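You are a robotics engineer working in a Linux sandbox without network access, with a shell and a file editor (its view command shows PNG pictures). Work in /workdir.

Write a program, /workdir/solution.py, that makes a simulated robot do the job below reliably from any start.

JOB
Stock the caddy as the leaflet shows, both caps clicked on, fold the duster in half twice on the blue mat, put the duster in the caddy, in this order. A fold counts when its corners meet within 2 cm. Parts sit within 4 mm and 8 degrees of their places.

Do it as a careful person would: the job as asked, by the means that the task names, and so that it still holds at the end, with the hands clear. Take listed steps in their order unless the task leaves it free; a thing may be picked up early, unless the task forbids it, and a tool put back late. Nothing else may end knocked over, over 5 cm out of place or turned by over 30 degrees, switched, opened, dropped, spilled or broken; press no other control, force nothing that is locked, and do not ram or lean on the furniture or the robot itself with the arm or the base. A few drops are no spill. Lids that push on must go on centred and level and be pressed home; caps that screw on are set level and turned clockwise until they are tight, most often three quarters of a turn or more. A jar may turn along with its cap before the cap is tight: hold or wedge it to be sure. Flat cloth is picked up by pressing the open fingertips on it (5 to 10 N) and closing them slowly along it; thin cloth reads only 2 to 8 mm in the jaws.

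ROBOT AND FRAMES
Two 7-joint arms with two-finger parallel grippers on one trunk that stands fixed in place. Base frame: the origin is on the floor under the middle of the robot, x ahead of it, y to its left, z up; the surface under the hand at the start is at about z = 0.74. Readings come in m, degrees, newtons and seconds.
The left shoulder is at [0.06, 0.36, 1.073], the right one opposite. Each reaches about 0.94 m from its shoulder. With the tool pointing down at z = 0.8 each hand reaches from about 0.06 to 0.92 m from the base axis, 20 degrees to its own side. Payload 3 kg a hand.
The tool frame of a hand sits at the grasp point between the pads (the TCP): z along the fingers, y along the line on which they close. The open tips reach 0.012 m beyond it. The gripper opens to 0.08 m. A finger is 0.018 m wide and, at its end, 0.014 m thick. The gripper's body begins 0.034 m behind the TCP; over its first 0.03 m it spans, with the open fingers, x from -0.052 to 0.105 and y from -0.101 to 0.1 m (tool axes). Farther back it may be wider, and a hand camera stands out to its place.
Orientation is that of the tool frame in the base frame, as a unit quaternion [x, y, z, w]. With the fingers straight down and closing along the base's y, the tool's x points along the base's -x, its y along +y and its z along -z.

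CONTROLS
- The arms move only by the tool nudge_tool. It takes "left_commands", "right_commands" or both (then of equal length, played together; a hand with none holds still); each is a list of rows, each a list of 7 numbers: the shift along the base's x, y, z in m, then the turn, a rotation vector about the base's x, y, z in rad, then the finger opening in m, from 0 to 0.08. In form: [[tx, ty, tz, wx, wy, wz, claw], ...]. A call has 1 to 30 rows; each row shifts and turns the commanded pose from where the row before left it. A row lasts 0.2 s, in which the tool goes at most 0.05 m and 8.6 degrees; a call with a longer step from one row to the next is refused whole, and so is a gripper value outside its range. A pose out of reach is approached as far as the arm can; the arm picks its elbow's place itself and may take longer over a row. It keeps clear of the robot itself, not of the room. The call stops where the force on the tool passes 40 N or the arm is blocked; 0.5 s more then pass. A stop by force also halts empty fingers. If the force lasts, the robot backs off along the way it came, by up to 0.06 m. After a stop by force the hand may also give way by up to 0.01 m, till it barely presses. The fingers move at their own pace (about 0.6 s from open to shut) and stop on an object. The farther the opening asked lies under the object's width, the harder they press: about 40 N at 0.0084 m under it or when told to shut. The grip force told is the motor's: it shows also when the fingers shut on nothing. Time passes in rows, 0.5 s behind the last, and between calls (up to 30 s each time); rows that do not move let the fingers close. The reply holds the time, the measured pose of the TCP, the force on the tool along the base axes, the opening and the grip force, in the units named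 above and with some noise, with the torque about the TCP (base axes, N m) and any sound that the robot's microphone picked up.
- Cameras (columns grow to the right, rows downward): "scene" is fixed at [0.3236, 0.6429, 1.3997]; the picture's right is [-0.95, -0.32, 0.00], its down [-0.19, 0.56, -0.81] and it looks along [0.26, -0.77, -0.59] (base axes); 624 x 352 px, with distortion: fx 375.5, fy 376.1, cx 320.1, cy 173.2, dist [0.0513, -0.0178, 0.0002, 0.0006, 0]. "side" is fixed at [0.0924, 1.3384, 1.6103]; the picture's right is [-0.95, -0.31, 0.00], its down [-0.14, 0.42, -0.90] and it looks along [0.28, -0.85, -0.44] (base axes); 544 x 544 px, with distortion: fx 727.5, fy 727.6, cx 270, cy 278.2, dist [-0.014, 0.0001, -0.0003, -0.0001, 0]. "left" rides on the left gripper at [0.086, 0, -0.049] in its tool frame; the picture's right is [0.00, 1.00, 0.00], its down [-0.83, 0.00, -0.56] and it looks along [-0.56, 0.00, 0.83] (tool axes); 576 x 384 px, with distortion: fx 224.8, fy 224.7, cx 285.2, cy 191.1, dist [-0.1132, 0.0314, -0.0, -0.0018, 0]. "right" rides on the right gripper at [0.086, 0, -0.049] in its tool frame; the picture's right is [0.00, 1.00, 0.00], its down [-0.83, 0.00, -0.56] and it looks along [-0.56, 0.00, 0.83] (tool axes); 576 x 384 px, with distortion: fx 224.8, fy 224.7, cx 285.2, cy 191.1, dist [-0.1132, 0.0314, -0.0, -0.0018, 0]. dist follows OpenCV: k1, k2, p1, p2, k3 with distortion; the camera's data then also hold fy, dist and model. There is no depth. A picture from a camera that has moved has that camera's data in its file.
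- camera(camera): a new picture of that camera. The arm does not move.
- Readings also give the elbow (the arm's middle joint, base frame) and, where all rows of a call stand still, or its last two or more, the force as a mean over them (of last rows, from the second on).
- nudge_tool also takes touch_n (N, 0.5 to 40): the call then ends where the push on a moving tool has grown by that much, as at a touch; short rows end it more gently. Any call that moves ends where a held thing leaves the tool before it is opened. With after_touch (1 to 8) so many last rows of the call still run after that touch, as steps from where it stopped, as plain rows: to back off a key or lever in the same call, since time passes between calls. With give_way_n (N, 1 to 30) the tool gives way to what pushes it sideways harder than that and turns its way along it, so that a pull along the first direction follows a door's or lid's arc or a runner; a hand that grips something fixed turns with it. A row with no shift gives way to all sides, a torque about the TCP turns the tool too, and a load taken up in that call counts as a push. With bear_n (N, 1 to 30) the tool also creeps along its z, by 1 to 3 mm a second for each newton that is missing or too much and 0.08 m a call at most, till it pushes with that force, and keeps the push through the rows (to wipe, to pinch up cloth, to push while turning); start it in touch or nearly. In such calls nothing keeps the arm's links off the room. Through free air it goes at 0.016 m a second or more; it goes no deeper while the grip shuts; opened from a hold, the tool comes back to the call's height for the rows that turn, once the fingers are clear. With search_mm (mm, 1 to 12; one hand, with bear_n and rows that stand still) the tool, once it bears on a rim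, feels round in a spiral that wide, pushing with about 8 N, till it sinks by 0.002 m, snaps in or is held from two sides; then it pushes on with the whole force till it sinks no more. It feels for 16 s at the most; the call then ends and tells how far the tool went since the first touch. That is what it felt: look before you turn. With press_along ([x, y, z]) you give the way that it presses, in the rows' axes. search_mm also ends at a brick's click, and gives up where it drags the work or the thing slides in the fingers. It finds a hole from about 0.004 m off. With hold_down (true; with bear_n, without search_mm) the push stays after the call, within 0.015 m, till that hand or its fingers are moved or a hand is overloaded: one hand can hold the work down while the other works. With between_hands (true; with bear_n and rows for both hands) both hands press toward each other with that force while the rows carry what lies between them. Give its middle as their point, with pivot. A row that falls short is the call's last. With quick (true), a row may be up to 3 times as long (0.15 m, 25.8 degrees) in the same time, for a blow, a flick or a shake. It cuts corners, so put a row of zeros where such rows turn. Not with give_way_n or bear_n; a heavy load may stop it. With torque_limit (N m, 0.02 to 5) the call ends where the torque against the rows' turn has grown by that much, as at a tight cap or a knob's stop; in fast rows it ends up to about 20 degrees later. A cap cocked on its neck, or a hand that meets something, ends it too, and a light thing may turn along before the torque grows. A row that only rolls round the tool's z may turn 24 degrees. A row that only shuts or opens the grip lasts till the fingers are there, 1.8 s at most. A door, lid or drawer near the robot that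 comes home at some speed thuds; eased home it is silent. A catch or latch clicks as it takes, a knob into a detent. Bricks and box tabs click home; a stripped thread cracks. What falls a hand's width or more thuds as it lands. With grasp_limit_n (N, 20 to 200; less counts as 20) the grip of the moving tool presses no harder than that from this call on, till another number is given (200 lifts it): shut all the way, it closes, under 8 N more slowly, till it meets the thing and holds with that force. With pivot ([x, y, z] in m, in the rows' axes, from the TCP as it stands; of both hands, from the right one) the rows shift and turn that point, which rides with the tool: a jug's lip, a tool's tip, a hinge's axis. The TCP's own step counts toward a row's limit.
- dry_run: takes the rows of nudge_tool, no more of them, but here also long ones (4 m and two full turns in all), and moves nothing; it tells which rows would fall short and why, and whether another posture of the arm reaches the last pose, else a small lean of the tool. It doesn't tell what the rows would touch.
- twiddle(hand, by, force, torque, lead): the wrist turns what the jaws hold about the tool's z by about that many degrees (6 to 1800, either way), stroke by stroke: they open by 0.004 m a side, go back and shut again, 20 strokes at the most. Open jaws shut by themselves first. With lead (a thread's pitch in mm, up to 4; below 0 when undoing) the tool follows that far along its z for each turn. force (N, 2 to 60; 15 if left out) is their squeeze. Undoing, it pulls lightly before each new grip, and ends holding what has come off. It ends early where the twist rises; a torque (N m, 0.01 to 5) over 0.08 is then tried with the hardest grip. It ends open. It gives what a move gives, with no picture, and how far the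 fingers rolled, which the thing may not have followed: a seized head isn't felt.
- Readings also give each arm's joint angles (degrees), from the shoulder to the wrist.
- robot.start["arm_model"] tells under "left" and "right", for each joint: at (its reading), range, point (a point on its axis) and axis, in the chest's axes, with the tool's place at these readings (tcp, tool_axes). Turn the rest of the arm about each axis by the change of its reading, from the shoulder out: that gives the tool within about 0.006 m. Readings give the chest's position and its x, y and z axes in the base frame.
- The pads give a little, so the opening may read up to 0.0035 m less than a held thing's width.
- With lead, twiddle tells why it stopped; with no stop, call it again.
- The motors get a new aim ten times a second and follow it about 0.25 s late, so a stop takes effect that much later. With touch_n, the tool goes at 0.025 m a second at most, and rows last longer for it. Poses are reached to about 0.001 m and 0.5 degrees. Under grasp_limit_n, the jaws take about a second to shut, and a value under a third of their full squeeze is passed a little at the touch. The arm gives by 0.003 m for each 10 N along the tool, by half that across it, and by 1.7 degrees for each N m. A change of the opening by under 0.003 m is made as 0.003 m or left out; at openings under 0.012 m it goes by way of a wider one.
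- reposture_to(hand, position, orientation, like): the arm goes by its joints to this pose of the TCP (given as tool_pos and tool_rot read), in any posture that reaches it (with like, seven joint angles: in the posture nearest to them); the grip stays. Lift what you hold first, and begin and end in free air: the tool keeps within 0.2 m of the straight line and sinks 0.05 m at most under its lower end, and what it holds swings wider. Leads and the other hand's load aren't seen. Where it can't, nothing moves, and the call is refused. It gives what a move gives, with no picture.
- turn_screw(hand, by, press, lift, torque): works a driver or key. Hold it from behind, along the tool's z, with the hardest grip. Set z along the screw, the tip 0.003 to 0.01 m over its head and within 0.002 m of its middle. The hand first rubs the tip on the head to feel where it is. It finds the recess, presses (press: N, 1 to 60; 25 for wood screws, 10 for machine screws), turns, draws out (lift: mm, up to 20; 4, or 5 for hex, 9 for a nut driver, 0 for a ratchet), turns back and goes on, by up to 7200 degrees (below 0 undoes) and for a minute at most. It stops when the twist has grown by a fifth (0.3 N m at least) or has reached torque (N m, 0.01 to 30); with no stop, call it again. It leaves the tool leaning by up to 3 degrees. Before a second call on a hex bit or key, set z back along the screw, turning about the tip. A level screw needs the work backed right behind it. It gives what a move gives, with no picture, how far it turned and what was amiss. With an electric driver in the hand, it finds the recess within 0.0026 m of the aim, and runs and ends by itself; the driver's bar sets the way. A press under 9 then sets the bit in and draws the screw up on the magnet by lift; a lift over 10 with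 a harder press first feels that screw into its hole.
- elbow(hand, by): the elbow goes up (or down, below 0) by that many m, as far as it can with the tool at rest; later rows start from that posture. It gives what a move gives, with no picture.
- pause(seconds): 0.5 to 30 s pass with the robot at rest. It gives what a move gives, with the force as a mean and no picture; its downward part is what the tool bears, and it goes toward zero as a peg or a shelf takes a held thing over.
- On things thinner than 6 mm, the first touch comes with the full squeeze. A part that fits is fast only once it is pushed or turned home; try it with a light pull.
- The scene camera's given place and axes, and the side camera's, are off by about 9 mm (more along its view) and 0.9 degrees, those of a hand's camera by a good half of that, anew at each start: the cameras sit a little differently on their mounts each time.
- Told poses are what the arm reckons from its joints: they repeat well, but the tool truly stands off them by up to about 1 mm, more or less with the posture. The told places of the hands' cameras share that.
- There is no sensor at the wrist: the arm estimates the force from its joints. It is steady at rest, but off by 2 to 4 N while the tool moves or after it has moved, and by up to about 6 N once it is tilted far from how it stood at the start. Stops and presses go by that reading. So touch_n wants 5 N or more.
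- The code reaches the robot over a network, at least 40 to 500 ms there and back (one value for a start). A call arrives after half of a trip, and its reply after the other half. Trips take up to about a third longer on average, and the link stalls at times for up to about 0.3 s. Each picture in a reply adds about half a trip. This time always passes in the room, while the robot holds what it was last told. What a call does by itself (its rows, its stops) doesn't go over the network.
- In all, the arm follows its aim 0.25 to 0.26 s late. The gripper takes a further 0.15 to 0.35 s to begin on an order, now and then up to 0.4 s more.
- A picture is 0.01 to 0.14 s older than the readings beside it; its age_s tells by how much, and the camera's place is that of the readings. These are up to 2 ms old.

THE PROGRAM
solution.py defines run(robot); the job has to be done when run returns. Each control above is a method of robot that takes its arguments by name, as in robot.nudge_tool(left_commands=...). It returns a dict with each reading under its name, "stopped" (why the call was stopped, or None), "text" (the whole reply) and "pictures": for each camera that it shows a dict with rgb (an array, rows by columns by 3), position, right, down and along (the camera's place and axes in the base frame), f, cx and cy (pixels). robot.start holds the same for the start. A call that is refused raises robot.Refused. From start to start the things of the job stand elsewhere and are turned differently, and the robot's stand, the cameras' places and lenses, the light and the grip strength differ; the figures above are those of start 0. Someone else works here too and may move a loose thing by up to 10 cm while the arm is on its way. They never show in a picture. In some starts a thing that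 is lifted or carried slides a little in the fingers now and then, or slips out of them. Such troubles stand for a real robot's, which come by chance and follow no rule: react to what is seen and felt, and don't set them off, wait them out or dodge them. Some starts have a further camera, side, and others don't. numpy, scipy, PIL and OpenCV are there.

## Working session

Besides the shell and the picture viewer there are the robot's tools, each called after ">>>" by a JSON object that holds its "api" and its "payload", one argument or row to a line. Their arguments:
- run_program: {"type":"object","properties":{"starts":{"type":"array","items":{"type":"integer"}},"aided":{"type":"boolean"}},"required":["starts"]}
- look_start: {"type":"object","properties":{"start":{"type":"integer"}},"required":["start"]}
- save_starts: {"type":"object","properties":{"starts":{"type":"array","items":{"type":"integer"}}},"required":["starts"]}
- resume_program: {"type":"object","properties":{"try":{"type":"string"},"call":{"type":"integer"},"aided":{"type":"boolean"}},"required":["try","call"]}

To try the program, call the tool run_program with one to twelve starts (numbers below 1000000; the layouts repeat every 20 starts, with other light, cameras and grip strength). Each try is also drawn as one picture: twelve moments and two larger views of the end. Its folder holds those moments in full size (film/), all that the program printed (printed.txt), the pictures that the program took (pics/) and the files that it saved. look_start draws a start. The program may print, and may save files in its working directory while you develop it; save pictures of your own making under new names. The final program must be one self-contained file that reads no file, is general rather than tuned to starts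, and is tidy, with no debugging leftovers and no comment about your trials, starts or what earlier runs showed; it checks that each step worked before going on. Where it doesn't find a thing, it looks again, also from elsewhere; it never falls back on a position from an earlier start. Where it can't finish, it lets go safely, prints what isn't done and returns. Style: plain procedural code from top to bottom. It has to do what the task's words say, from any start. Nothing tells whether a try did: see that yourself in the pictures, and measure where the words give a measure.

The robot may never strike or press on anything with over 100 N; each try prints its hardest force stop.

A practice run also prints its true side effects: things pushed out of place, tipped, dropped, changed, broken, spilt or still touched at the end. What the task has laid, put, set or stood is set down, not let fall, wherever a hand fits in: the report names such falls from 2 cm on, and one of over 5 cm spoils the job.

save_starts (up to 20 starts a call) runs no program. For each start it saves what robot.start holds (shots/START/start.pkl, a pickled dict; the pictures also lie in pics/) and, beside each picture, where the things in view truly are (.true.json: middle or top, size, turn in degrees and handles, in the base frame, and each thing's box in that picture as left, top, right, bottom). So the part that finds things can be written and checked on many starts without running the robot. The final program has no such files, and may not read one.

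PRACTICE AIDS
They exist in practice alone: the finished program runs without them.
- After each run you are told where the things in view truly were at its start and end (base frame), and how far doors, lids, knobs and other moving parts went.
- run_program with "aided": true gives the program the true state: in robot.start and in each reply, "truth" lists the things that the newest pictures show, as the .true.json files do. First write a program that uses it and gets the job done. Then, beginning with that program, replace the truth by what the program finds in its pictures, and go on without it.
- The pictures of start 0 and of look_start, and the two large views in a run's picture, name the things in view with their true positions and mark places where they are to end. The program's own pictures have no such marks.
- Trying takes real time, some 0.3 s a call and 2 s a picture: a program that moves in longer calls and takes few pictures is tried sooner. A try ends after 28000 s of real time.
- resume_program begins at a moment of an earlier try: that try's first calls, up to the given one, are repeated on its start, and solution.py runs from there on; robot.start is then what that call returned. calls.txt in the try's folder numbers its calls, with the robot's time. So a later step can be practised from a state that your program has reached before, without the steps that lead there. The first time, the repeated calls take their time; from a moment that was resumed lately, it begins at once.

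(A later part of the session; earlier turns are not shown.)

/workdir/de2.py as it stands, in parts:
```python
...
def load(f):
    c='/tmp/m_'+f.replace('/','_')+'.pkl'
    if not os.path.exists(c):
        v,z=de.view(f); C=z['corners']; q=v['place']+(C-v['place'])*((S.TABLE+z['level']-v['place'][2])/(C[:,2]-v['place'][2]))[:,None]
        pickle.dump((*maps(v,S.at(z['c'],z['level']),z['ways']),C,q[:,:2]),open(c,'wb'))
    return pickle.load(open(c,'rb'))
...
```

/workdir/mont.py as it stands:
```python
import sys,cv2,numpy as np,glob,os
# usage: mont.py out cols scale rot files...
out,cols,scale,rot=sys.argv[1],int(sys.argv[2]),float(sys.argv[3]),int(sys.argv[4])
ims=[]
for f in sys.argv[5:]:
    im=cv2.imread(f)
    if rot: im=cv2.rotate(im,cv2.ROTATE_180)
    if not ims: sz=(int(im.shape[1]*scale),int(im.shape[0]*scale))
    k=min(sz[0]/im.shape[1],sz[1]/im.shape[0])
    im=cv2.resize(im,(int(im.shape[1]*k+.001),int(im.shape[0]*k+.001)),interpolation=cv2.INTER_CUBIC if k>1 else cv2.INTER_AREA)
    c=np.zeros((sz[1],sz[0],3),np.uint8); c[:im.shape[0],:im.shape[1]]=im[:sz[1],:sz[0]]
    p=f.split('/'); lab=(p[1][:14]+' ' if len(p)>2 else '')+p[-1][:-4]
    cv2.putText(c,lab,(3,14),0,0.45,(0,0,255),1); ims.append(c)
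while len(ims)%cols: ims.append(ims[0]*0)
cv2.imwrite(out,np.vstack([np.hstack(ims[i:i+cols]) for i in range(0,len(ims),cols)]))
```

>>> {"api": "run_program", "payload": {
  "starts": [500,501,502,503,504,505,506,507,508,509]
}}

```text
start 500: the program ran to its end; ended at 695 s after 298 calls; force stops 0; side effects: none; picture: runs/086_start500/film.png
truly, at the start (base frame, m): screen spray middle [0.549, -0.174, 0.788], turned -157.0 degrees; swab tube middle [0.684, -0.127, 0.775], turned -128.0 degrees; dusting brush middle [0.543, -0.12, 0.777], turned 13.0 degrees; key cleaner middle [0.614, -0.233, 0.78], turned -129.0 degrees; spray cap middle [0.63, -0.159, 0.753], turned -90.0 degrees; tube cap middle [0.447, -0.2, 0.748], turned 142.0 degrees; duster middle [0.535, -0.015, 0.761], its own corners [[0.499, -0.024, 0.741], [0.554, -0.107, 0.741], [0.501, -0.079, 0.779], [0.604, 0.065, 0.741]], 18% lying open; blue mat top [0.747, -0.158, 0.74], turned -90.0 degrees; caddy top [0.542, -0.386, 0.744], turned -90.0 degrees; caddy middle [0.574, -0.386, 0.752], turned -90.0 degrees; postal box lid flap middle [0.602, 0.3, 0.741], turned to 0.0 degrees (shut 90.0, open 0.0)
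truly, at the end (base frame, m): screen spray middle [0.667, -0.32, 0.792], turned -151.0 degrees; swab tube middle [0.667, -0.37, 0.779], turned -136.0 degrees; dusting brush middle [0.665, -0.416, 0.781], turned 4.0 degrees; key cleaner middle [0.667, -0.457, 0.784], turned -129.0 degrees; spray cap middle [0.667, -0.32, 0.831], turned -157.0 degrees; tube cap middle [0.667, -0.37, 0.815], turned 155.0 degrees; duster middle [0.542, -0.376, 0.749], its own corners [[0.482, -0.311, 0.758], [0.487, -0.303, 0.747], [0.484, -0.303, 0.746], [0.482, -0.309, 0.745]], 26% lying open; blue mat top [0.747, -0.158, 0.74], turned -90.0 degrees; caddy top [0.542, -0.386, 0.744], turned -90.0 degrees; caddy middle [0.574, -0.386, 0.752], turned -90.0 degrees; postal box right lid wing middle [0.49, 0.394, 0.741], turned to 0.0 degrees (shut 90.0, open 0.0); postal box right back ear middle [0.48, 0.5, 0.741], turned to 0.0 degrees (shut 90.0, open 0.0); postal box lid middle [0.602, 0.397, 0.741], turned to 0.0 degrees (shut 90.0, open 0.0); postal box back wall middle [0.602, 0.499, 0.741], turned to -0.0 degrees (shut 90.0, open 0.0); postal box lid flap middle [0.602, 0.3, 0.741], turned to 0.0 degrees (shut 90.0, open 0.0); postal box middle [0.602, 0.607, 0.741], turned 180.0 degrees
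truly, parts that move: postal box lid flap turns from 90 (shut) to 0 (open) degrees: 0 at the start, 0 to 0 on the way, 0 at the end; postal box right lid wing turns from 90 (shut) to 0 (open) degrees: 0 at the start, 0 to 0 on the way, 0 at the end; postal box right back ear turns from 90 (shut) to 0 (open) degrees: 0 at the start, 0 to 0 on the way, 0 at the end; postal box lid turns from 90 (shut) to 0 (open) degrees: 0 at the start, 0 to 0 on the way, 0 at the end; postal box back wall turns from 90 (shut) to 0 (open) degrees: -0 at the start, -0 to -0 on the way, -0 at the end; postal box left lid wing turns from 90 (shut) to 0 (open) degrees: 0 at the start, 0 to 0 on the way, 0 at the end; postal box right side turns from 90 (shut) to 0 (open) degrees: 0 at the start, 0 to 0 on the way, 0 at the end; postal box left back ear turns from 90 (shut) to 0 (open) degrees: 0 at the start, 0 to 0 on the way, 0 at the end

start 501: the program ran to its end; ended at 2639 s after 1031 calls; force stops 0; side effects: none; picture: runs/086_start501/film.png
truly, at the start (base frame, m): screen spray middle [0.753, -0.2, 0.788], turned -52.0 degrees; swab tube middle [0.622, -0.233, 0.775], turned 135.0 degrees; dusting brush middle [0.793, -0.371, 0.777], turned 138.0 degrees; key cleaner middle [0.768, -0.295, 0.78], turned -116.0 degrees; spray cap middle [0.69, -0.204, 0.753], turned 39.0 degrees; tube cap middle [0.583, -0.135, 0.748], turned 86.0 degrees; duster middle [0.605, 0.035, 0.766], its own corners [[0.566, 0.007, 0.741], [0.628, -0.037, 0.741], [0.588, -0.048, 0.756], [0.628, 0.112, 0.741]], 17% lying open; blue mat top [0.747, -0.158, 0.74], turned -90.0 degrees; caddy top [0.542, -0.386, 0.744], turned -90.0 degrees; caddy middle [0.574, -0.386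, 0.752], turned -90.0 degrees; keyboard middle [0.29, -0.708, 1.044], turned 180.0 degrees; postal box lid flap middle [0.602, 0.3, 0.741], turned to 0.0 degrees (shut 90.0, open 0.0)
truly, at the end (base frame, m): screen spray middle [0.667, -0.319, 0.792], turned -53.0 degrees; swab tube middle [0.668, -0.37, 0.779], turned 137.0 degrees; dusting brush middle [0.666, -0.416, 0.781], turned 156.0 degrees; key cleaner middle [0.667, -0.457, 0.784], turned -101.0 degrees; spray cap middle [0.667, -0.319, 0.831], turned 34.0 degrees; tube cap middle [0.668, -0.37, 0.815], turned 90.0 degrees; duster middle [0.543, -0.379, 0.749], its own corners [[0.482, -0.315, 0.752], [0.486, -0.305, 0.752], [0.478, -0.312, 0.746], [0.481, -0.312, 0.745]], 26% lying open; blue mat top [0.747, -0.158, 0.74], turned -90.0 degrees; caddy top [0.542, -0.385, 0.744], turned -90.0 degrees; caddy middle [0.574, -0.386, 0.752], turned -90.0 degrees; postal box right lid wing middle [0.49, 0.394, 0.741], turned to 0.0 degrees (shut 90.0, open 0.0); postal box right back ear middle [0.48, 0.5, 0.741], turned to 0.0 degrees (shut 90.0, open 0.0); postal box lid middle [0.602, 0.397, 0.741], turned to 0.0 degrees (shut 90.0, open 0.0); postal box back wall middle [0.602, 0.499, 0.741], turned to -0.0 degrees (shut 90.0, open 0.0); postal box lid flap middle [0.602, 0.3, 0.741], turned to 0.0 degrees (shut 90.0, open 0.0); postal box middle [0.602, 0.607, 0.741], turned 180.0 degrees
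truly, parts that move: postal box lid flap turns from 90 (shut) to 0 (open) degrees: 0 at the start, 0 to 0 on the way, 0 at the end; postal box right lid wing turns from 90 (shut) to 0 (open) degrees: 0 at the start, 0 to 0 on the way, 0 at the end; postal box right back ear turns from 90 (shut) to 0 (open) degrees: 0 at the start, 0 to 0 on the way, 0 at the end; postal box lid turns from 90 (shut) to 0 (open) degrees: 0 at the start, 0 to 0 on the way, 0 at the end; postal box back wall turns from 90 (shut) to 0 (open) degrees: -0 at the start, -0 to -0 on the way, -0 at the end; postal box left lid wing turns from 90 (shut) to 0 (open) degrees: 0 at the start, 0 to 0 on the way, 0 at the end; postal box right side turns from 90 (shut) to 0 (open) degrees: 0 at the start, 0 to 0 on the way, 0 at the end; postal box left back ear turns from 90 (shut) to 0 (open) degrees: 0 at the start, 0 to 0 on the way, 0 at the end

start 502: the program ran to its end; ended at 603 s after 256 calls; force stops 0; side effects: none; picture: runs/086_start502/film.png
truly, at the start (base frame, m): screen spray middle [0.645, -0.112, 0.788], turned -2.0 degrees; swab tube middle [0.859, -0.442, 0.775], turned -165.0 degrees; dusting brush middle [0.79, -0.149, 0.777], turned -145.0 degrees; key cleaner middle [0.836, -0.268, 0.78], turned -106.0 degrees; spray cap middle [0.564, -0.124, 0.753], turned -67.0 degrees; tube cap middle [0.682, -0.165, 0.748], turned -146.0 degrees; duster middle [0.65, 0.013, 0.765], its own corners [[0.609, 0.004, 0.741], [0.631, -0.064, 0.741], [0.585, -0.053, 0.741], [0.716, 0.047, 0.741]], 18% lying open; blue mat top [0.847, -0.158, 0.74], turned -90.0 degrees; caddy top [0.631, -0.347, 0.744], turned -130.0 degrees; caddy middle [0.655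, -0.368, 0.752], turned -130.0 degrees; postal box lid flap middle [0.702, 0.3, 0.741], turned to 0.0 degrees (shut 90.0, open 0.0); keyboard middle [0.39, -0.708, 1.044], turned 180.0 degrees; postal box right lid wing middle [0.59, 0.394, 0.741], turned to 0.0 degrees (shut 90.0, open 0.0)
truly, at the end (base frame, m): screen spray middle [0.769, -0.376, 0.792], turned -11.0 degrees; swab tube middle [0.736, -0.416, 0.779], turned -127.0 degrees; dusting brush middle [0.706, -0.45, 0.781], turned -155.0 degrees; key cleaner middle [0.679, -0.482, 0.784], turned 131.0 degrees; spray cap middle [0.769, -0.376, 0.831], turned -69.0 degrees; tube cap middle [0.736, -0.416, 0.815], turned -147.0 degrees; duster middle [0.635, -0.345, 0.748], its own corners [[0.633, -0.251, 0.748], [0.638, -0.25, 0.749], [0.634, -0.254, 0.757], [0.634, -0.254, 0.745]], 26% lying open; blue mat top [0.847, -0.158, 0.74], turned -90.0 degrees; caddy top [0.631, -0.347, 0.744], turned -130.0 degrees; caddy middle [0.655, -0.368, 0.752], turned -130.0 degrees; postal box right lid wing middle [0.59, 0.394, 0.741], turned to 0.0 degrees (shut 90.0, open 0.0); postal box right back ear middle [0.58, 0.5, 0.741], turned to 0.0 degrees (shut 90.0, open 0.0); postal box lid middle [0.702, 0.397, 0.741], turned to 0.0 degrees (shut 90.0, open 0.0); postal box back wall middle [0.702, 0.499, 0.741], turned to -0.0 degrees (shut 90.0, open 0.0); postal box lid flap middle [0.702, 0.3, 0.741], turned to 0.0 degrees (shut 90.0, open 0.0); postal box right side middle [0.58, 0.607, 0.741], turned to 0.0 degrees (shut 90.0, open 0.0)
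truly, parts that move: postal box lid flap turns from 90 (shut) to 0 (open) degrees: 0 at the start, 0 to 0 on the way, 0 at the end; postal box right lid wing turns from 90 (shut) to 0 (open) degrees: 0 at the start, 0 to 0 on the way, 0 at the end; postal box right back ear turns from 90 (shut) to 0 (open) degrees: 0 at the start, 0 to 0 on the way, 0 at the end; tool box lid turns from 0 (shut) to 105 (open) degrees: -0 at the start, -0 to -0 on the way, -0 at the end; postal box lid turns from 90 (shut) to 0 (open) degrees: 0 at the start, 0 to 0 on the way, 0 at the end; postal box back wall turns from 90 (shut) to 0 (open) degrees: -0 at the start, -0 to -0 on the way, -0 at the end; postal box right side turns from 90 (shut) to 0 (open) degrees: 0 at the start, 0 to 0 on the way, 0 at the end; postal box left lid wing turns from 90 (shut) to 0 (open) degrees: 0 at the start, 0 to 0 on the way, 0 at the end

start 503: the program ran to its end; ended at 805 s after 330 calls; force stops 0; side effects: none; picture: runs/086_start503/film.png
truly, at the start (base frame, m): screen spray middle [0.723, -0.2, 0.788], turned -55.0 degrees; swab tube middle [0.868, -0.382, 0.775], turned -39.0 degrees; dusting brush middle [0.623, -0.211, 0.777], turned -85.0 degrees; key cleaner middle [0.758, -0.328, 0.78], turned -106.0 degrees; spray cap middle [0.605, -0.152, 0.753], turned 168.0 degrees; tube cap middle [0.56, -0.218, 0.748], turned -87.0 degrees; duster middle [0.589, 0.047, 0.76], its own corners [[0.56, 0.029, 0.741], [0.615, -0.031, 0.741], [0.54, -0.002, 0.757], [0.647, 0.125, 0.748]], 23% lying open; blue mat top [0.747, -0.157, 0.74], turned -90.0 degrees; caddy top [0.542, -0.386, 0.744], turned -90.0 degrees; caddy middle [0.574, -0.386, 0.752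], turned -90.0 degrees; keyboard middle [0.29, -0.708, 1.044], turned -180.0 degrees; postal box lid flap middle [0.602, 0.3, 0.741], turned to 0.0 degrees (shut 90.0, open 0.0); postal box right lid wing middle [0.49, 0.394, 0.741], turned to 0.0 degrees (shut 90.0, open 0.0); postal box lid middle [0.602, 0.397, 0.741], turned to 0.0 degrees (shut 90.0, open 0.0)
truly, at the end (base frame, m): screen spray middle [0.665, -0.318, 0.792], turned -57.0 degrees; swab tube middle [0.665, -0.369, 0.779], turned 29.0 degrees; dusting brush middle [0.665, -0.415, 0.781], turned 60.0 degrees; key cleaner middle [0.667, -0.457, 0.784], turned -95.0 degrees; spray cap middle [0.665, -0.318, 0.831], turned 167.0 degrees; tube cap middle [0.665, -0.369, 0.815], turned 64.0 degrees; duster middle [0.542, -0.386, 0.749], its own corners [[0.48, -0.319, 0.748], [0.481, -0.319, 0.75], [0.479, -0.321, 0.745], [0.483, -0.318, 0.747]], 25% lying open; blue mat top [0.747, -0.157, 0.74], turned -90.0 degrees; caddy top [0.542, -0.385, 0.744], turned -90.0 degrees; caddy middle [0.574, -0.385, 0.752], turned -90.0 degrees; postal box right lid wing middle [0.49, 0.394, 0.741], turned to 0.0 degrees (shut 90.0, open 0.0); postal box right back ear middle [0.48, 0.5, 0.741], turned to 0.0 degrees (shut 90.0, open 0.0); postal box lid middle [0.602, 0.397, 0.741], turned to 0.0 degrees (shut 90.0, open 0.0); postal box back wall middle [0.602, 0.499, 0.741], turned to -0.0 degrees (shut 90.0, open 0.0); postal box lid flap middle [0.602, 0.3, 0.741], turned to 0.0 degrees (shut 90.0, open 0.0); postal box middle [0.602, 0.607, 0.741], turned -180.0 degrees
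truly, parts that move: postal box lid flap turns from 90 (shut) to 0 (open) degrees: 0 at the start, 0 to 0 on the way, 0 at the end; postal box right lid wing turns from 90 (shut) to 0 (open) degrees: 0 at the start, 0 to 0 on the way, 0 at the end; postal box lid turns from 90 (shut) to 0 (open) degrees: 0 at the start, 0 to 0 on the way, 0 at the end; postal box right back ear turns from 90 (shut) to 0 (open) degrees: 0 at the start, 0 to 0 on the way, 0 at the end; postal box back wall turns from 90 (shut) to 0 (open) degrees: -0 at the start, -0 to -0 on the way, -0 at the end; postal box left lid wing turns from 90 (shut) to 0 (open) degrees: 0 at the start, 0 to 0 on the way, 0 at the end; postal box right side turns from 90 (shut) to 0 (open) degrees: 0 at the start, 0 to 0 on the way, 0 at the end; postal box left back ear turns from 90 (shut) to 0 (open) degrees: 0 at the start, 0 to 0 on the way, 0 at the end

start 504: the program ran to its end; ended at 525 s after 152 calls; force stops 0; side effects: none; picture: runs/086_start504/film.png
truly, at the start (base frame, m): screen spray middle [0.437, -0.24, 0.788], turned 23.0 degrees; swab tube middle [0.598, -0.274, 0.775], turned 95.0 degrees; dusting brush middle [0.524, -0.213, 0.777], turned 43.0 degrees; key cleaner middle [0.531, -0.341, 0.78], turned -100.0 degrees; spray cap middle [0.22, -0.231, 0.753], turned -96.0 degrees; tube cap middle [0.243, -0.134, 0.748], turned 131.0 degrees; duster middle [0.455, 0.002, 0.76], its own corners [[0.42, -0.008, 0.741], [0.476, -0.066, 0.741], [0.437, -0.082, 0.772], [0.509, 0.114, 0.742]], 24% lying open; blue mat top [0.547, -0.157, 0.74], turned -90.0 degrees; caddy top [0.342, -0.386, 0.744], turned -90.0 degrees; caddy middle [0.374, -0.386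, 0.752], turned -90.0 degrees; caddy leaflet middle [0.755, -0.204, 0.873], turned -96.0 degrees; postal box lid flap middle [0.402, 0.3, 0.741], turned to 0.0 degrees (shut 90.0, open 0.0)
truly, at the end (base frame, m): screen spray middle [0.465, -0.32, 0.792], turned -12.0 degrees; swab tube middle [0.465, -0.369, 0.779], turned 165.0 degrees; dusting brush middle [0.467, -0.417, 0.781], turned -171.0 degrees; key cleaner middle [0.466, -0.457, 0.784], turned 177.0 degrees; spray cap middle [0.465, -0.32, 0.831], turned -99.0 degrees; tube cap middle [0.465, -0.369, 0.815], turned -10.0 degrees; duster middle [0.455, 0.002, 0.76], its own corners [[0.42, -0.008, 0.741], [0.476, -0.066, 0.741], [0.437, -0.082, 0.772], [0.509, 0.114, 0.742]], 24% lying open; blue mat top [0.547, -0.157, 0.74], turned -90.0 degrees; caddy top [0.342, -0.385, 0.744], turned -90.0 degrees; caddy leaflet middle [0.755, -0.204, 0.873], turned -96.0 degrees; postal box lid flap middle [0.402, 0.3, 0.741], turned to 0.0 degrees (shut 90.0, open 0.0); postal box lid middle [0.402, 0.397, 0.741], turned to 0.0 degrees (shut 90.0, open 0.0); postal box left lid wing middle [0.514, 0.394, 0.741], turned to 0.0 degrees (shut 90.0, open 0.0); postal box right lid wing middle [0.29, 0.394, 0.741], turned to 0.0 degrees (shut 90.0, open 0.0); postal box back wall middle [0.402, 0.499, 0.741], turned to -0.0 degrees (shut 90.0, open 0.0); postal box left back ear middle [0.524, 0.5, 0.741], turned to 0.0 degrees (shut 90.0, open 0.0)
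truly, parts that move: postal box lid flap turns from 90 (shut) to 0 (open) degrees: 0 at the start, 0 to 0 on the way, 0 at the end; postal box lid turns from 90 (shut) to 0 (open) degrees: 0 at the start, 0 to 0 on the way, 0 at the end; postal box left lid wing turns from 90 (shut) to 0 (open) degrees: 0 at the start, 0 to 0 on the way, 0 at the end; postal box right lid wing turns from 90 (shut) to 0 (open) degrees: 0 at the start, 0 to 0 on the way, 0 at the end; postal box back wall turns from 90 (shut) to 0 (open) degrees: -0 at the start, -0 to -0 on the way, -0 at the end; postal box left back ear turns from 90 (shut) to 0 (open) degrees: 0 at the start, 0 to 0 on the way, 0 at the end; postal box right back ear turns from 90 (shut) to 0 (open) degrees: 0 at the start, 0 to 0 on the way, 0 at the end
Stopped: the key cleaner was not found.
Not done: the key cleaner is not in its place.
Not done: the duster does not lie in the caddy with its corners together.

start 505: the program ran to its end; ended at 975 s after 405 calls; force stops 0; side effects: none; picture: runs/086_start505/film.png
truly, at the start (base frame, m): screen spray middle [0.819, -0.482, 0.788], turned -98.0 degrees; swab tube middle [0.695, -0.198, 0.775], turned 139.0 degrees; dusting brush middle [0.663, -0.335, 0.777], turned 90.0 degrees; key cleaner middle [0.749, -0.282, 0.78], turned -85.0 degrees; spray cap middle [0.652, -0.29, 0.753], turned -135.0 degrees; tube cap middle [0.475, -0.269, 0.748], turned -12.0 degrees; duster middle [0.547, -0.052, 0.767], its own corners [[0.5, -0.048, 0.742], [0.496, -0.127, 0.741], [0.484, -0.119, 0.741], [0.578, 0.054, 0.741]], 18% lying open; blue mat top [0.747, -0.207, 0.74], turned -90.0 degrees; caddy top [0.561, -0.468, 0.744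], turned -89.0 degrees; caddy middle [0.593, -0.468, 0.752], turned -89.0 degrees; postal box lid flap middle [0.602, 0.25, 0.741], turned to 0.0 degrees (shut 90.0, open 0.0); keyboard middle [0.29, -0.758, 1.044], turned -180.0 degrees; caddy leaflet middle [0.876, -0.169, 0.873], turned -90.0 degrees; postal box lid middle [0.602, 0.347, 0.741], turned to 0.0 degrees (shut 90.0, open 0.0); postal box right lid wing middle [0.49, 0.344, 0.741], turned to 0.0 degrees (shut 90.0, open 0.0)
truly, at the end (base frame, m): screen spray middle [0.685, -0.4, 0.792], turned -100.0 degrees; swab tube middle [0.686, -0.452, 0.779], turned 110.0 degrees; dusting brush middle [0.686, -0.498, 0.781], turned 151.0 degrees; key cleaner middle [0.686, -0.539, 0.784], turned -32.0 degrees; spray cap middle [0.685, -0.4, 0.831], turned -138.0 degrees; tube cap middle [0.686, -0.452, 0.815], turned 1.0 degrees; duster middle [0.56, -0.454, 0.75], its own corners [[0.496, -0.388, 0.745], [0.502, -0.388, 0.756], [0.501, -0.381, 0.754], [0.494, -0.397, 0.755]], 26% lying open; blue mat top [0.747, -0.207, 0.74], turned -90.0 degrees; caddy top [0.561, -0.468, 0.744], turned -89.0 degrees; caddy middle [0.593, -0.468, 0.752], turned -89.0 degrees; postal box right lid wing middle [0.49, 0.344, 0.741], turned to 0.0 degrees (shut 90.0, open 0.0); postal box right back ear middle [0.48, 0.45, 0.741], turned to 0.0 degrees (shut 90.0, open 0.0); postal box lid middle [0.602, 0.347, 0.741], turned to 0.0 degrees (shut 90.0, open 0.0); postal box back wall middle [0.602, 0.449, 0.741], turned to -0.0 degrees (shut 90.0, open 0.0); postal box lid flap middle [0.602, 0.25, 0.741], turned to 0.0 degrees (shut 90.0, open 0.0); postal box right side middle [0.48, 0.557, 0.741], turned to 0.0 degrees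 (shut 90.0, open 0.0)
truly, parts that move: postal box lid flap turns from 90 (shut) to 0 (open) degrees: 0 at the start, 0 to 0 on the way, 0 at the end; postal box lid turns from 90 (shut) to 0 (open) degrees: 0 at the start, 0 to 0 on the way, 0 at the end; postal box right lid wing turns from 90 (shut) to 0 (open) degrees: 0 at the start, 0 to 0 on the way, 0 at the end; postal box right back ear turns from 90 (shut) to 0 (open) degrees: 0 at the start, 0 to 0 on the way, 0 at the end; postal box back wall turns from 90 (shut) to 0 (open) degrees: -0 at the start, -0 to -0 on the way, -0 at the end; postal box right side turns from 90 (shut) to 0 (open) degrees: 0 at the start, 0 to 0 on the way, 0 at the end; postal box left lid wing turns from 90 (shut) to 0 (open) degrees: 0 at the start, 0 to 0 on the way, 0 at the end; postal box left back ear turns from 90 (shut) to 0 (open) degrees: 0 at the start, 0 to 0 on the way, 0 at the end

start 506: the program ran to its end; ended at 963 s after 396 calls; force stops 0; side effects: none; picture: runs/086_start506/film.png
truly, at the start (base frame, m): screen spray middle [0.63, -0.144, 0.788], turned 158.0 degrees; swab tube middle [0.754, -0.235, 0.775], turned -166.0 degrees; dusting brush middle [0.777, -0.17, 0.777], turned -19.0 degrees; key cleaner middle [0.8, -0.255, 0.78], turned -94.0 degrees; spray cap middle [0.517, -0.117, 0.753], turned -142.0 degrees; tube cap middle [0.531, -0.169, 0.748], turned -62.0 degrees; duster middle [0.715, -0.01, 0.764], its own corners [[0.678, -0.031, 0.741], [0.734, -0.084, 0.741], [0.723, -0.106, 0.768], [0.758, 0.078, 0.741]], 20% lying open; blue mat top [0.797, -0.158, 0.74], turned -90.0 degrees; caddy top [0.592, -0.386, 0.744], turned -90.0 degrees;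 caddy middle [0.624, -0.386, 0.752], turned -90.0 degrees; keyboard middle [0.34, -0.708, 1.044], turned 180.0 degrees
truly, at the end (base frame, m): screen spray middle [0.717, -0.318, 0.792], turned 155.0 degrees; swab tube middle [0.717, -0.37, 0.779], turned -128.0 degrees; dusting brush middle [0.716, -0.416, 0.781], turned 1.0 degrees; key cleaner middle [0.715, -0.458, 0.784], turned -13.0 degrees; spray cap middle [0.717, -0.318, 0.831], turned -145.0 degrees; tube cap middle [0.717, -0.37, 0.815], turned -40.0 degrees; duster middle [0.586, -0.386, 0.749], its own corners [[0.518, -0.328, 0.753], [0.514, -0.326, 0.754], [0.519, -0.323, 0.745], [0.523, -0.324, 0.745]], 27% lying open; blue mat top [0.797, -0.158, 0.74], turned -90.0 degrees; caddy top [0.592, -0.386, 0.744], turned -90.0 degrees; caddy middle [0.624, -0.386, 0.752], turned -90.0 degrees; postal box right lid wing middle [0.54, 0.394, 0.741], turned to 0.0 degrees (shut 90.0, open 0.0); postal box right back ear middle [0.53, 0.5, 0.741], turned to 0.0 degrees (shut 90.0, open 0.0); postal box lid middle [0.652, 0.397, 0.741], turned to 0.0 degrees (shut 90.0, open 0.0); postal box back wall middle [0.652, 0.499, 0.741], turned to -0.0 degrees (shut 90.0, open 0.0); postal box lid flap middle [0.652, 0.3, 0.741], turned to 0.0 degrees (shut 90.0, open 0.0); postal box right side middle [0.53, 0.607, 0.741], turned to 0.0 degrees (shut 90.0, open 0.0)
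truly, parts that move: postal box right lid wing turns from 90 (shut) to 0 (open) degrees: 0 at the start, 0 to 0 on the way, 0 at the end; postal box right back ear turns from 90 (shut) to 0 (open) degrees: 0 at the start, 0 to 0 on the way, 0 at the end; postal box lid flap turns from 90 (shut) to 0 (open) degrees: 0 at the start, 0 to 0 on the way, 0 at the end; postal box lid turns from 90 (shut) to 0 (open) degrees: 0 at the start, 0 to 0 on the way, 0 at the end; postal box back wall turns from 90 (shut) to 0 (open) degrees: -0 at the start, -0 to -0 on the way, -0 at the end; postal box right side turns from 90 (shut) to 0 (open) degrees: 0 at the start, 0 to 0 on the way, 0 at the end; postal box left lid wing turns from 90 (shut) to 0 (open) degrees: 0 at the start, 0 to 0 on the way, 0 at the end; postal box left back ear turns from 90 (shut) to 0 (open) degrees: 0 at the start, 0 to 0 on the way, 0 at the end

start 507: the program ran to its end; ended at 667 s after 290 calls; force stops 0; side effects: none; picture: runs/086_start507/film.png
truly, at the start (base frame, m): screen spray middle [0.763, -0.359, 0.788], turned -55.0 degrees; swab tube middle [0.66, -0.232, 0.775], turned 79.0 degrees; dusting brush middle [0.809, -0.509, 0.777], turned 51.0 degrees; key cleaner middle [0.811, -0.426, 0.78], turned -109.0 degrees; spray cap middle [0.602, -0.262, 0.753], turned -36.0 degrees; tube cap middle [0.724, -0.271, 0.748], turned -45.0 degrees; duster middle [0.55, -0.064, 0.759], its own corners [[0.517, -0.094, 0.741], [0.597, -0.125, 0.741], [0.531, -0.134, 0.785], [0.576, 0.036, 0.741]], 18% lying open; blue mat top [0.747, -0.258, 0.74], turned -90.0 degrees; caddy top [0.542, -0.486, 0.744], turned -90.0 degrees; keyboard middle [0.29,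 -0.808, 1.044], turned -180.0 degrees; caddy middle [0.574, -0.486, 0.752], turned -90.0 degrees; postal box lid flap middle [0.602, 0.2, 0.741], turned to 0.0 degrees (shut 90.0, open 0.0); postal box right lid wing middle [0.49, 0.294, 0.741], turned to 0.0 degrees (shut 90.0, open 0.0)
truly, at the end (base frame, m): screen spray middle [0.667, -0.42, 0.792], turned -61.0 degrees; swab tube middle [0.667, -0.47, 0.779], turned 107.0 degrees; dusting brush middle [0.667, -0.516, 0.781], turned 68.0 degrees; key cleaner middle [0.666, -0.557, 0.784], turned -62.0 degrees; spray cap middle [0.667, -0.42, 0.831], turned -35.0 degrees; tube cap middle [0.667, -0.47, 0.815], turned -31.0 degrees; duster middle [0.541, -0.478, 0.748], its own corners [[0.478, -0.408, 0.747], [0.478, -0.407, 0.754], [0.476, -0.417, 0.753], [0.48, -0.41, 0.745]], 26% lying open; blue mat top [0.747, -0.258, 0.74], turned -90.0 degrees; caddy top [0.542, -0.485, 0.744], turned -90.0 degrees; caddy middle [0.574, -0.485, 0.752], turned -90.0 degrees; postal box right back ear middle [0.48, 0.4, 0.741], turned to 0.0 degrees (shut 90.0, open 0.0); postal box right lid wing middle [0.49, 0.294, 0.741], turned to 0.0 degrees (shut 90.0, open 0.0); postal box back wall middle [0.602, 0.399, 0.741], turned to -0.0 degrees (shut 90.0, open 0.0); postal box right side middle [0.48, 0.507, 0.741], turned to 0.0 degrees (shut 90.0, open 0.0); postal box lid middle [0.602, 0.297, 0.741], turned to 0.0 degrees (shut 90.0, open 0.0); postal box middle [0.602, 0.507, 0.741], turned -180.0 degrees
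truly, parts that move: postal box lid flap turns from 90 (shut) to 0 (open) degrees: 0 at the start, 0 to 0 on the way, 0 at the end; postal box right lid wing turns from 90 (shut) to 0 (open) degrees: 0 at the start, 0 to 0 on the way, 0 at the end; postal box right back ear turns from 90 (shut) to 0 (open) degrees: 0 at the start, 0 to 0 on the way, 0 at the end; postal box lid turns from 90 (shut) to 0 (open) degrees: 0 at the start, 0 to 0 on the way, 0 at the end; postal box right side turns from 90 (shut) to 0 (open) degrees: 0 at the start, 0 to 0 on the way, 0 at the end; postal box back wall turns from 90 (shut) to 0 (open) degrees: -0 at the start, -0 to -0 on the way, -0 at the end; postal box left lid wing turns from 90 (shut) to 0 (open) degrees: 0 at the start, 0 to 0 on the way, 0 at the end; postal box left back ear turns from 90 (shut) to 0 (open) degrees: 0 at the start, 0 to 0 on the way, 0 at the end

start 508: the program ran to its end; ended at 588 s after 267 calls; force stops 0; side effects: none; picture: runs/086_start508/film.png
truly, at the start (base frame, m): screen spray middle [0.484, -0.179, 0.788], turned 106.0 degrees; swab tube middle [0.786, -0.459, 0.775], turned -138.0 degrees; dusting brush middle [0.734, -0.191, 0.777], turned 115.0 degrees; key cleaner middle [0.781, -0.252, 0.78], turned -81.0 degrees; spray cap middle [0.508, -0.259, 0.753], turned -116.0 degrees; tube cap middle [0.581, -0.21, 0.748], turned -85.0 degrees; duster middle [0.533, -0.033, 0.758], its own corners [[0.505, -0.061, 0.741], [0.575, -0.081, 0.741], [0.521, -0.103, 0.778], [0.525, 0.072, 0.743]], 19% lying open; blue mat top [0.747, -0.207, 0.74], turned -90.0 degrees; caddy top [0.542, -0.436, 0.744], turned -90.0 degrees; keyboard middle [0.29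, -0.758, 1.044], turned -180.0 degrees; caddy middle [0.574, -0.436, 0.752], turned -90.0 degrees; postal box lid flap middle [0.602, 0.25, 0.741], turned to 0.0 degrees (shut 90.0, open 0.0); postal box right lid wing middle [0.49, 0.344, 0.741], turned to 0.0 degrees (shut 90.0, open 0.0)
truly, at the end (base frame, m): screen spray middle [0.667, -0.369, 0.792], turned 96.0 degrees; swab tube middle [0.668, -0.421, 0.779], turned -136.0 degrees; dusting brush middle [0.666, -0.465, 0.781], turned -149.0 degrees; key cleaner middle [0.666, -0.508, 0.784], turned -163.0 degrees; spray cap middle [0.667, -0.369, 0.831], turned -116.0 degrees; tube cap middle [0.668, -0.421, 0.815], turned -78.0 degrees; duster middle [0.541, -0.427, 0.748], its own corners [[0.473, -0.368, 0.753], [0.476, -0.357, 0.753], [0.48, -0.359, 0.746], [0.482, -0.358, 0.745]], 27% lying open; blue mat top [0.747, -0.207, 0.74], turned -90.0 degrees; caddy top [0.542, -0.435, 0.744], turned -90.0 degrees; caddy middle [0.574, -0.435, 0.752], turned -90.0 degrees; postal box right lid wing middle [0.49, 0.344, 0.741], turned to 0.0 degrees (shut 90.0, open 0.0); postal box right back ear middle [0.48, 0.45, 0.741], turned to 0.0 degrees (shut 90.0, open 0.0); postal box lid middle [0.602, 0.347, 0.741], turned to 0.0 degrees (shut 90.0, open 0.0); postal box back wall middle [0.602, 0.449, 0.741], turned to -0.0 degrees (shut 90.0, open 0.0); postal box lid flap middle [0.602, 0.25, 0.741], turned to 0.0 degrees (shut 90.0, open 0.0); postal box right side middle [0.48, 0.557, 0.741], turned to 0.0 degrees (shut 90.0, open 0.0)
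truly, parts that move: postal box lid flap turns from 90 (shut) to 0 (open) degrees: 0 at the start, 0 to 0 on the way, 0 at the end; postal box right lid wing turns from 90 (shut) to 0 (open) degrees: 0 at the start, 0 to 0 on the way, 0 at the end; postal box right back ear turns from 90 (shut) to 0 (open) degrees: 0 at the start, 0 to 0 on the way, 0 at the end; postal box lid turns from 90 (shut) to 0 (open) degrees: 0 at the start, 0 to 0 on the way, 0 at the end; postal box back wall turns from 90 (shut) to 0 (open) degrees: -0 at the start, -0 to -0 on the way, -0 at the end; postal box right side turns from 90 (shut) to 0 (open) degrees: 0 at the start, 0 to 0 on the way, 0 at the end; postal box left lid wing turns from 90 (shut) to 0 (open) degrees: 0 at the start, 0 to 0 on the way, 0 at the end; postal box left back ear turns from 90 (shut) to 0 (open) degrees: 0 at the start, 0 to 0 on the way, 0 at the end

start 509: the program ran to its end; ended at 679 s after 297 calls; force stops 0; side effects: none; picture: runs/086_start509/film.png
truly, at the start (base frame, m): screen spray middle [0.732, -0.238, 0.788], turned 84.0 degrees; swab tube middle [0.839, -0.24, 0.775], turned 143.0 degrees; dusting brush middle [0.601, -0.166, 0.777], turned -44.0 degrees; key cleaner middle [0.761, -0.296, 0.78], turned -63.0 degrees; spray cap middle [0.674, -0.256, 0.753], turned 139.0 degrees; tube cap middle [0.583, -0.232, 0.748], turned -80.0 degrees; duster middle [0.637, -0.011, 0.759], its own corners [[0.583, -0.021, 0.741], [0.643, -0.083, 0.741], [0.684, -0.11, 0.752], [0.697, 0.096, 0.741]], 32% lying open; blue mat top [0.797, -0.208, 0.74], turned -90.0 degrees; caddy top [0.592, -0.436, 0.744], turned -90.0 degrees; postal box lid flap middle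 [0.652, 0.25, 0.741], turned to 0.0 degrees (shut 90.0, open 0.0); caddy middle [0.624, -0.436, 0.752], turned -90.0 degrees; postal box right lid wing middle [0.54, 0.344, 0.741], turned to 0.0 degrees (shut 90.0, open 0.0); postal box lid middle [0.652, 0.347, 0.741], turned to 0.0 degrees (shut 90.0, open 0.0); postal box left lid wing middle [0.764, 0.344, 0.741], turned to 0.0 degrees (shut 90.0, open 0.0)
truly, at the end (base frame, m): screen spray middle [0.717, -0.37, 0.792], turned 80.0 degrees; swab tube middle [0.716, -0.42, 0.779], turned -124.0 degrees; dusting brush middle [0.716, -0.466, 0.781], turned -20.0 degrees; key cleaner middle [0.716, -0.506, 0.784], turned 2.0 degrees; spray cap middle [0.717, -0.37, 0.831], turned 137.0 degrees; tube cap middle [0.716, -0.42, 0.815], turned -44.0 degrees; duster middle [0.596, -0.431, 0.748], its own corners [[0.533, -0.363, 0.746], [0.534, -0.366, 0.745], [0.538, -0.362, 0.754], [0.544, -0.349, 0.745]], 27% lying open; blue mat top [0.797, -0.208, 0.74], turned -90.0 degrees; caddy top [0.592, -0.436, 0.744], turned -90.0 degrees; caddy middle [0.624, -0.436, 0.752], turned -90.0 degrees; postal box right lid wing middle [0.54, 0.344, 0.741], turned to 0.0 degrees (shut 90.0, open 0.0); postal box right back ear middle [0.53, 0.45, 0.741], turned to 0.0 degrees (shut 90.0, open 0.0); postal box lid middle [0.652, 0.347, 0.741], turned to 0.0 degrees (shut 90.0, open 0.0); postal box back wall middle [0.652, 0.449, 0.741], turned to -0.0 degrees (shut 90.0, open 0.0); postal box lid flap middle [0.652, 0.25, 0.741], turned to 0.0 degrees (shut 90.0, open 0.0); postal box right side middle [0.53, 0.557, 0.741], turned to 0.0 degrees (shut 90.0, open 0.0)
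truly, parts that move: postal box lid flap turns from 90 (shut) to 0 (open) degrees: 0 at the start, 0 to 0 on the way, 0 at the end; postal box right lid wing turns from 90 (shut) to 0 (open) degrees: 0 at the start, 0 to 0 on the way, 0 at the end; postal box lid turns from 90 (shut) to 0 (open) degrees: 0 at the start, 0 to 0 on the way, 0 at the end; postal box left lid wing turns from 90 (shut) to 0 (open) degrees: 0 at the start, 0 to 0 on the way, 0 at the end; postal box right back ear turns from 90 (shut) to 0 (open) degrees: 0 at the start, 0 to 0 on the way, 0 at the end; postal box back wall turns from 90 (shut) to 0 (open) degrees: -0 at the start, -0 to -0 on the way, -0 at the end; postal box right side turns from 90 (shut) to 0 (open) degrees: 0 at the start, 0 to 0 on the way, 0 at the end; postal box left back ear turns from 90 (shut) to 0 (open) degrees: 0 at the start, 0 to 0 on the way, 0 at the end
```

```bash
cd /workdir && cat > gp.py <<'E'
import sys,re,numpy as np
for l in sys.stdin:
    if not l.strip(): continue
    n,c=l.split(' ',1); C=np.array(eval(c))*1000; G=C[:,None]-C
    print(n,'xy',np.linalg.norm(G[...,:2],axis=2).max().round(1),'3d',np.linalg.norm(G,axis=2).max().round(1))
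E
python gp.py <<'E'
500 [[0.482, -0.311, 0.758], [0.487, -0.303, 0.747], [0.484, -0.303, 0.746], [0.482, -0.309, 0.745]]
501 [[0.482, -0.315, 0.752], [0.486, -0.305, 0.752], [0.478, -0.312, 0.746], [0.481, -0.312, 0.745]]
502 [[0.633, -0.251, 0.748], [0.638, -0.25, 0.749], [0.634, -0.254, 0.757], [0.634, -0.254, 0.745]]
503 [[0.48, -0.319, 0.748], [0.481, -0.319, 0.75], [0.479, -0.321, 0.745], [0.483, -0.318, 0.747]]
505 [[0.496, -0.388, 0.745], [0.502, -0.388, 0.756], [0.501, -0.381, 0.754], [0.494, -0.397, 0.755]]
506 [[0.518, -0.328, 0.753], [0.514, -0.326, 0.754], [0.519, -0.323, 0.745], [0.523, -0.324, 0.745]]
507 [[0.478, -0.408, 0.747], [0.478, -0.407, 0.754], [0.476, -0.417, 0.753], [0.48, -0.41, 0.745]]
508 [[0.473, -0.368, 0.753], [0.476, -0.357, 0.753], [0.48, -0.359, 0.746], [0.482, -0.358, 0.745]]
509 [[0.533, -0.363, 0.746], [0.534, -0.366, 0.745], [0.538, -0.362, 0.754], [0.544, -0.349, 0.745]]
E
awk '$1>85' runs/086_start504/calls.txt | tr '\n' ';'; python - <<'E'
import glob,json,os
fs=sorted(glob.glob('runs/086_start504/pics/*right.png'),key=lambda f:int(os.path.basename(f).split('_')[0]))
for i,f in enumerate(fs):
    if i>22: print(i,f[-14:],json.load(open(f.replace('.png','.json'))).get('position'))
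E
```

```text
500 xy 9.4 3d 14.6
501 xy 10.8 3d 12.2
502 xy 5.7 3d 12.0
503 xy 5.0 3d 5.7
505 xy 17.5 3d 17.5
506 xy 9.2 3d 12.9
507 xy 10.2 3d 11.4
508 xy 13.5 3d 15.7
509 xy 19.7 3d 19.7
86 228.0 s nudge_tool;87 229.7 s nudge_tool;88 231.7 s nudge_tool;89 237.3 s nudge_tool;90 237.7 s camera;91 239.7 s nudge_tool;92 243.0 s nudge_tool;93 244.6 s nudge_tool;94 246.7 s nudge_tool;95 247.2 s camera;96 252.2 s nudge_tool;97 252.7 s camera;98 255.8 s nudge_tool;99 257.6 s nudge_tool;100 259.6 s nudge_tool;101 263.8 s nudge_tool;102 264.2 s camera;103 266.4 s nudge_tool;104 270.0 s nudge_tool;105 271.7 s nudge_tool;106 273.6 s nudge_tool;107 274.0 s camera;108 277.9 s nudge_tool;109 278.3 s camera;110 281.9 s nudge_tool;111 282.3 s camera;112 286.1 s nudge_tool;113 287.6 s reposture_to;114 288.1 s camera;115 291.1 s nudge_tool;116 291.5 s camera;117 307.1 s nudge_tool;118 307.7 s camera;119 311.7 s nudge_tool;120 312.1 s camera;121 326.6 s nudge_tool;122 328.3 s reposture_to;123 328.7 s camera;124 356.4 s nudge_tool;125 357.9 s reposture_to;126 358.3 s camera;127 362.4 s nudge_tool;128 362.9 s camera;129 371.9 s nudge_tool;130 373.6 s reposture_to;131 374.1 s camera;132 402.8 s nudge_tool;133 403.2 s camera;134 407.7 s nudge_tool;135 409.2 s reposture_to;136 409.7 s camera;137 421.3 s nudge_tool;138 421.7 s camera;139 456.3 s nudge_tool;140 456.8 s camera;141 461.6 s nudge_tool;142 463.1 s reposture_to;143 463.6 s camera;144 474.8 s nudge_tool;145 475.3 s camera;146 509.5 s nudge_tool;147 510.0 s camera;148 514.7 s nudge_tool;149 516.2 s reposture_to;150 516.6 s camera;151 522.8 s nudge_tool;152 524.5 s nudge_tool;23 /105_right.png [0.4589, -0.3041, 0.8963]
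24 /107_right.png [0.4582, -0.3038, 0.9482]
25 /109_right.png [0.4884, -0.1347, 0.9146]
26 /115_right.png [0.4542, -0.4995, 0.8719]
27 /121_right.png [0.4547, -0.5024, 0.9184]
28 /123_right.png [0.461, -0.3368, 0.9503]
29 /129_right.png [0.4294, -0.4226, 0.9225]
30 /135_right.png [0.4279, -0.4202, 0.9544]
31 /137_right.png [0.373, -0.3843, 0.9399]
32 /139_right.png [0.4042, -0.457, 0.9384]
33 /143_right.png [0.2512, -0.1571, 1.0288]
34 /145_right.png [0.3918, -0.3141, 1.028]
35 /148_right.png [0.5048, -0.0992, 0.9242]
36 /150_right.png [0.5991, -0.2531, 0.9234]
37 /154_right.png [0.3934, -0.0251, 1.029]
38 /158_right.png [0.5103, -0.3949, 0.9226]
39 /160_right.png [0.6177, -0.5508, 0.9241]
40 /163_right.png [0.3822, -0.24, 1.0284]
41 /166_right.png [0.6289, 0.0794, 0.9235]
42 /169_right.png [0.6319, -0.1034, 0.9235]
43 /171_right.png [0.25, -0.2384, 1.0293]
44 /174_right.png [0.6263, 0.0821, 0.9241]
45 /177_right.png [0.6324, -0.1028, 0.9234]
46 /179_right.png [0.2525, 0.0317, 1.0287]
47 /182_right.png [0.6379, 0.0859, 0.9243]
48 /185_right.png [0.6307, -0.1083, 0.9229]
```

```bash
cd /workdir && P=runs/086_start504/pics; python mont.py v/a.png 2 1.3 0 $P/129_right.png $P/135_right.png $P/137_right.png $P/139_right.png
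```

```text
(no output)
```

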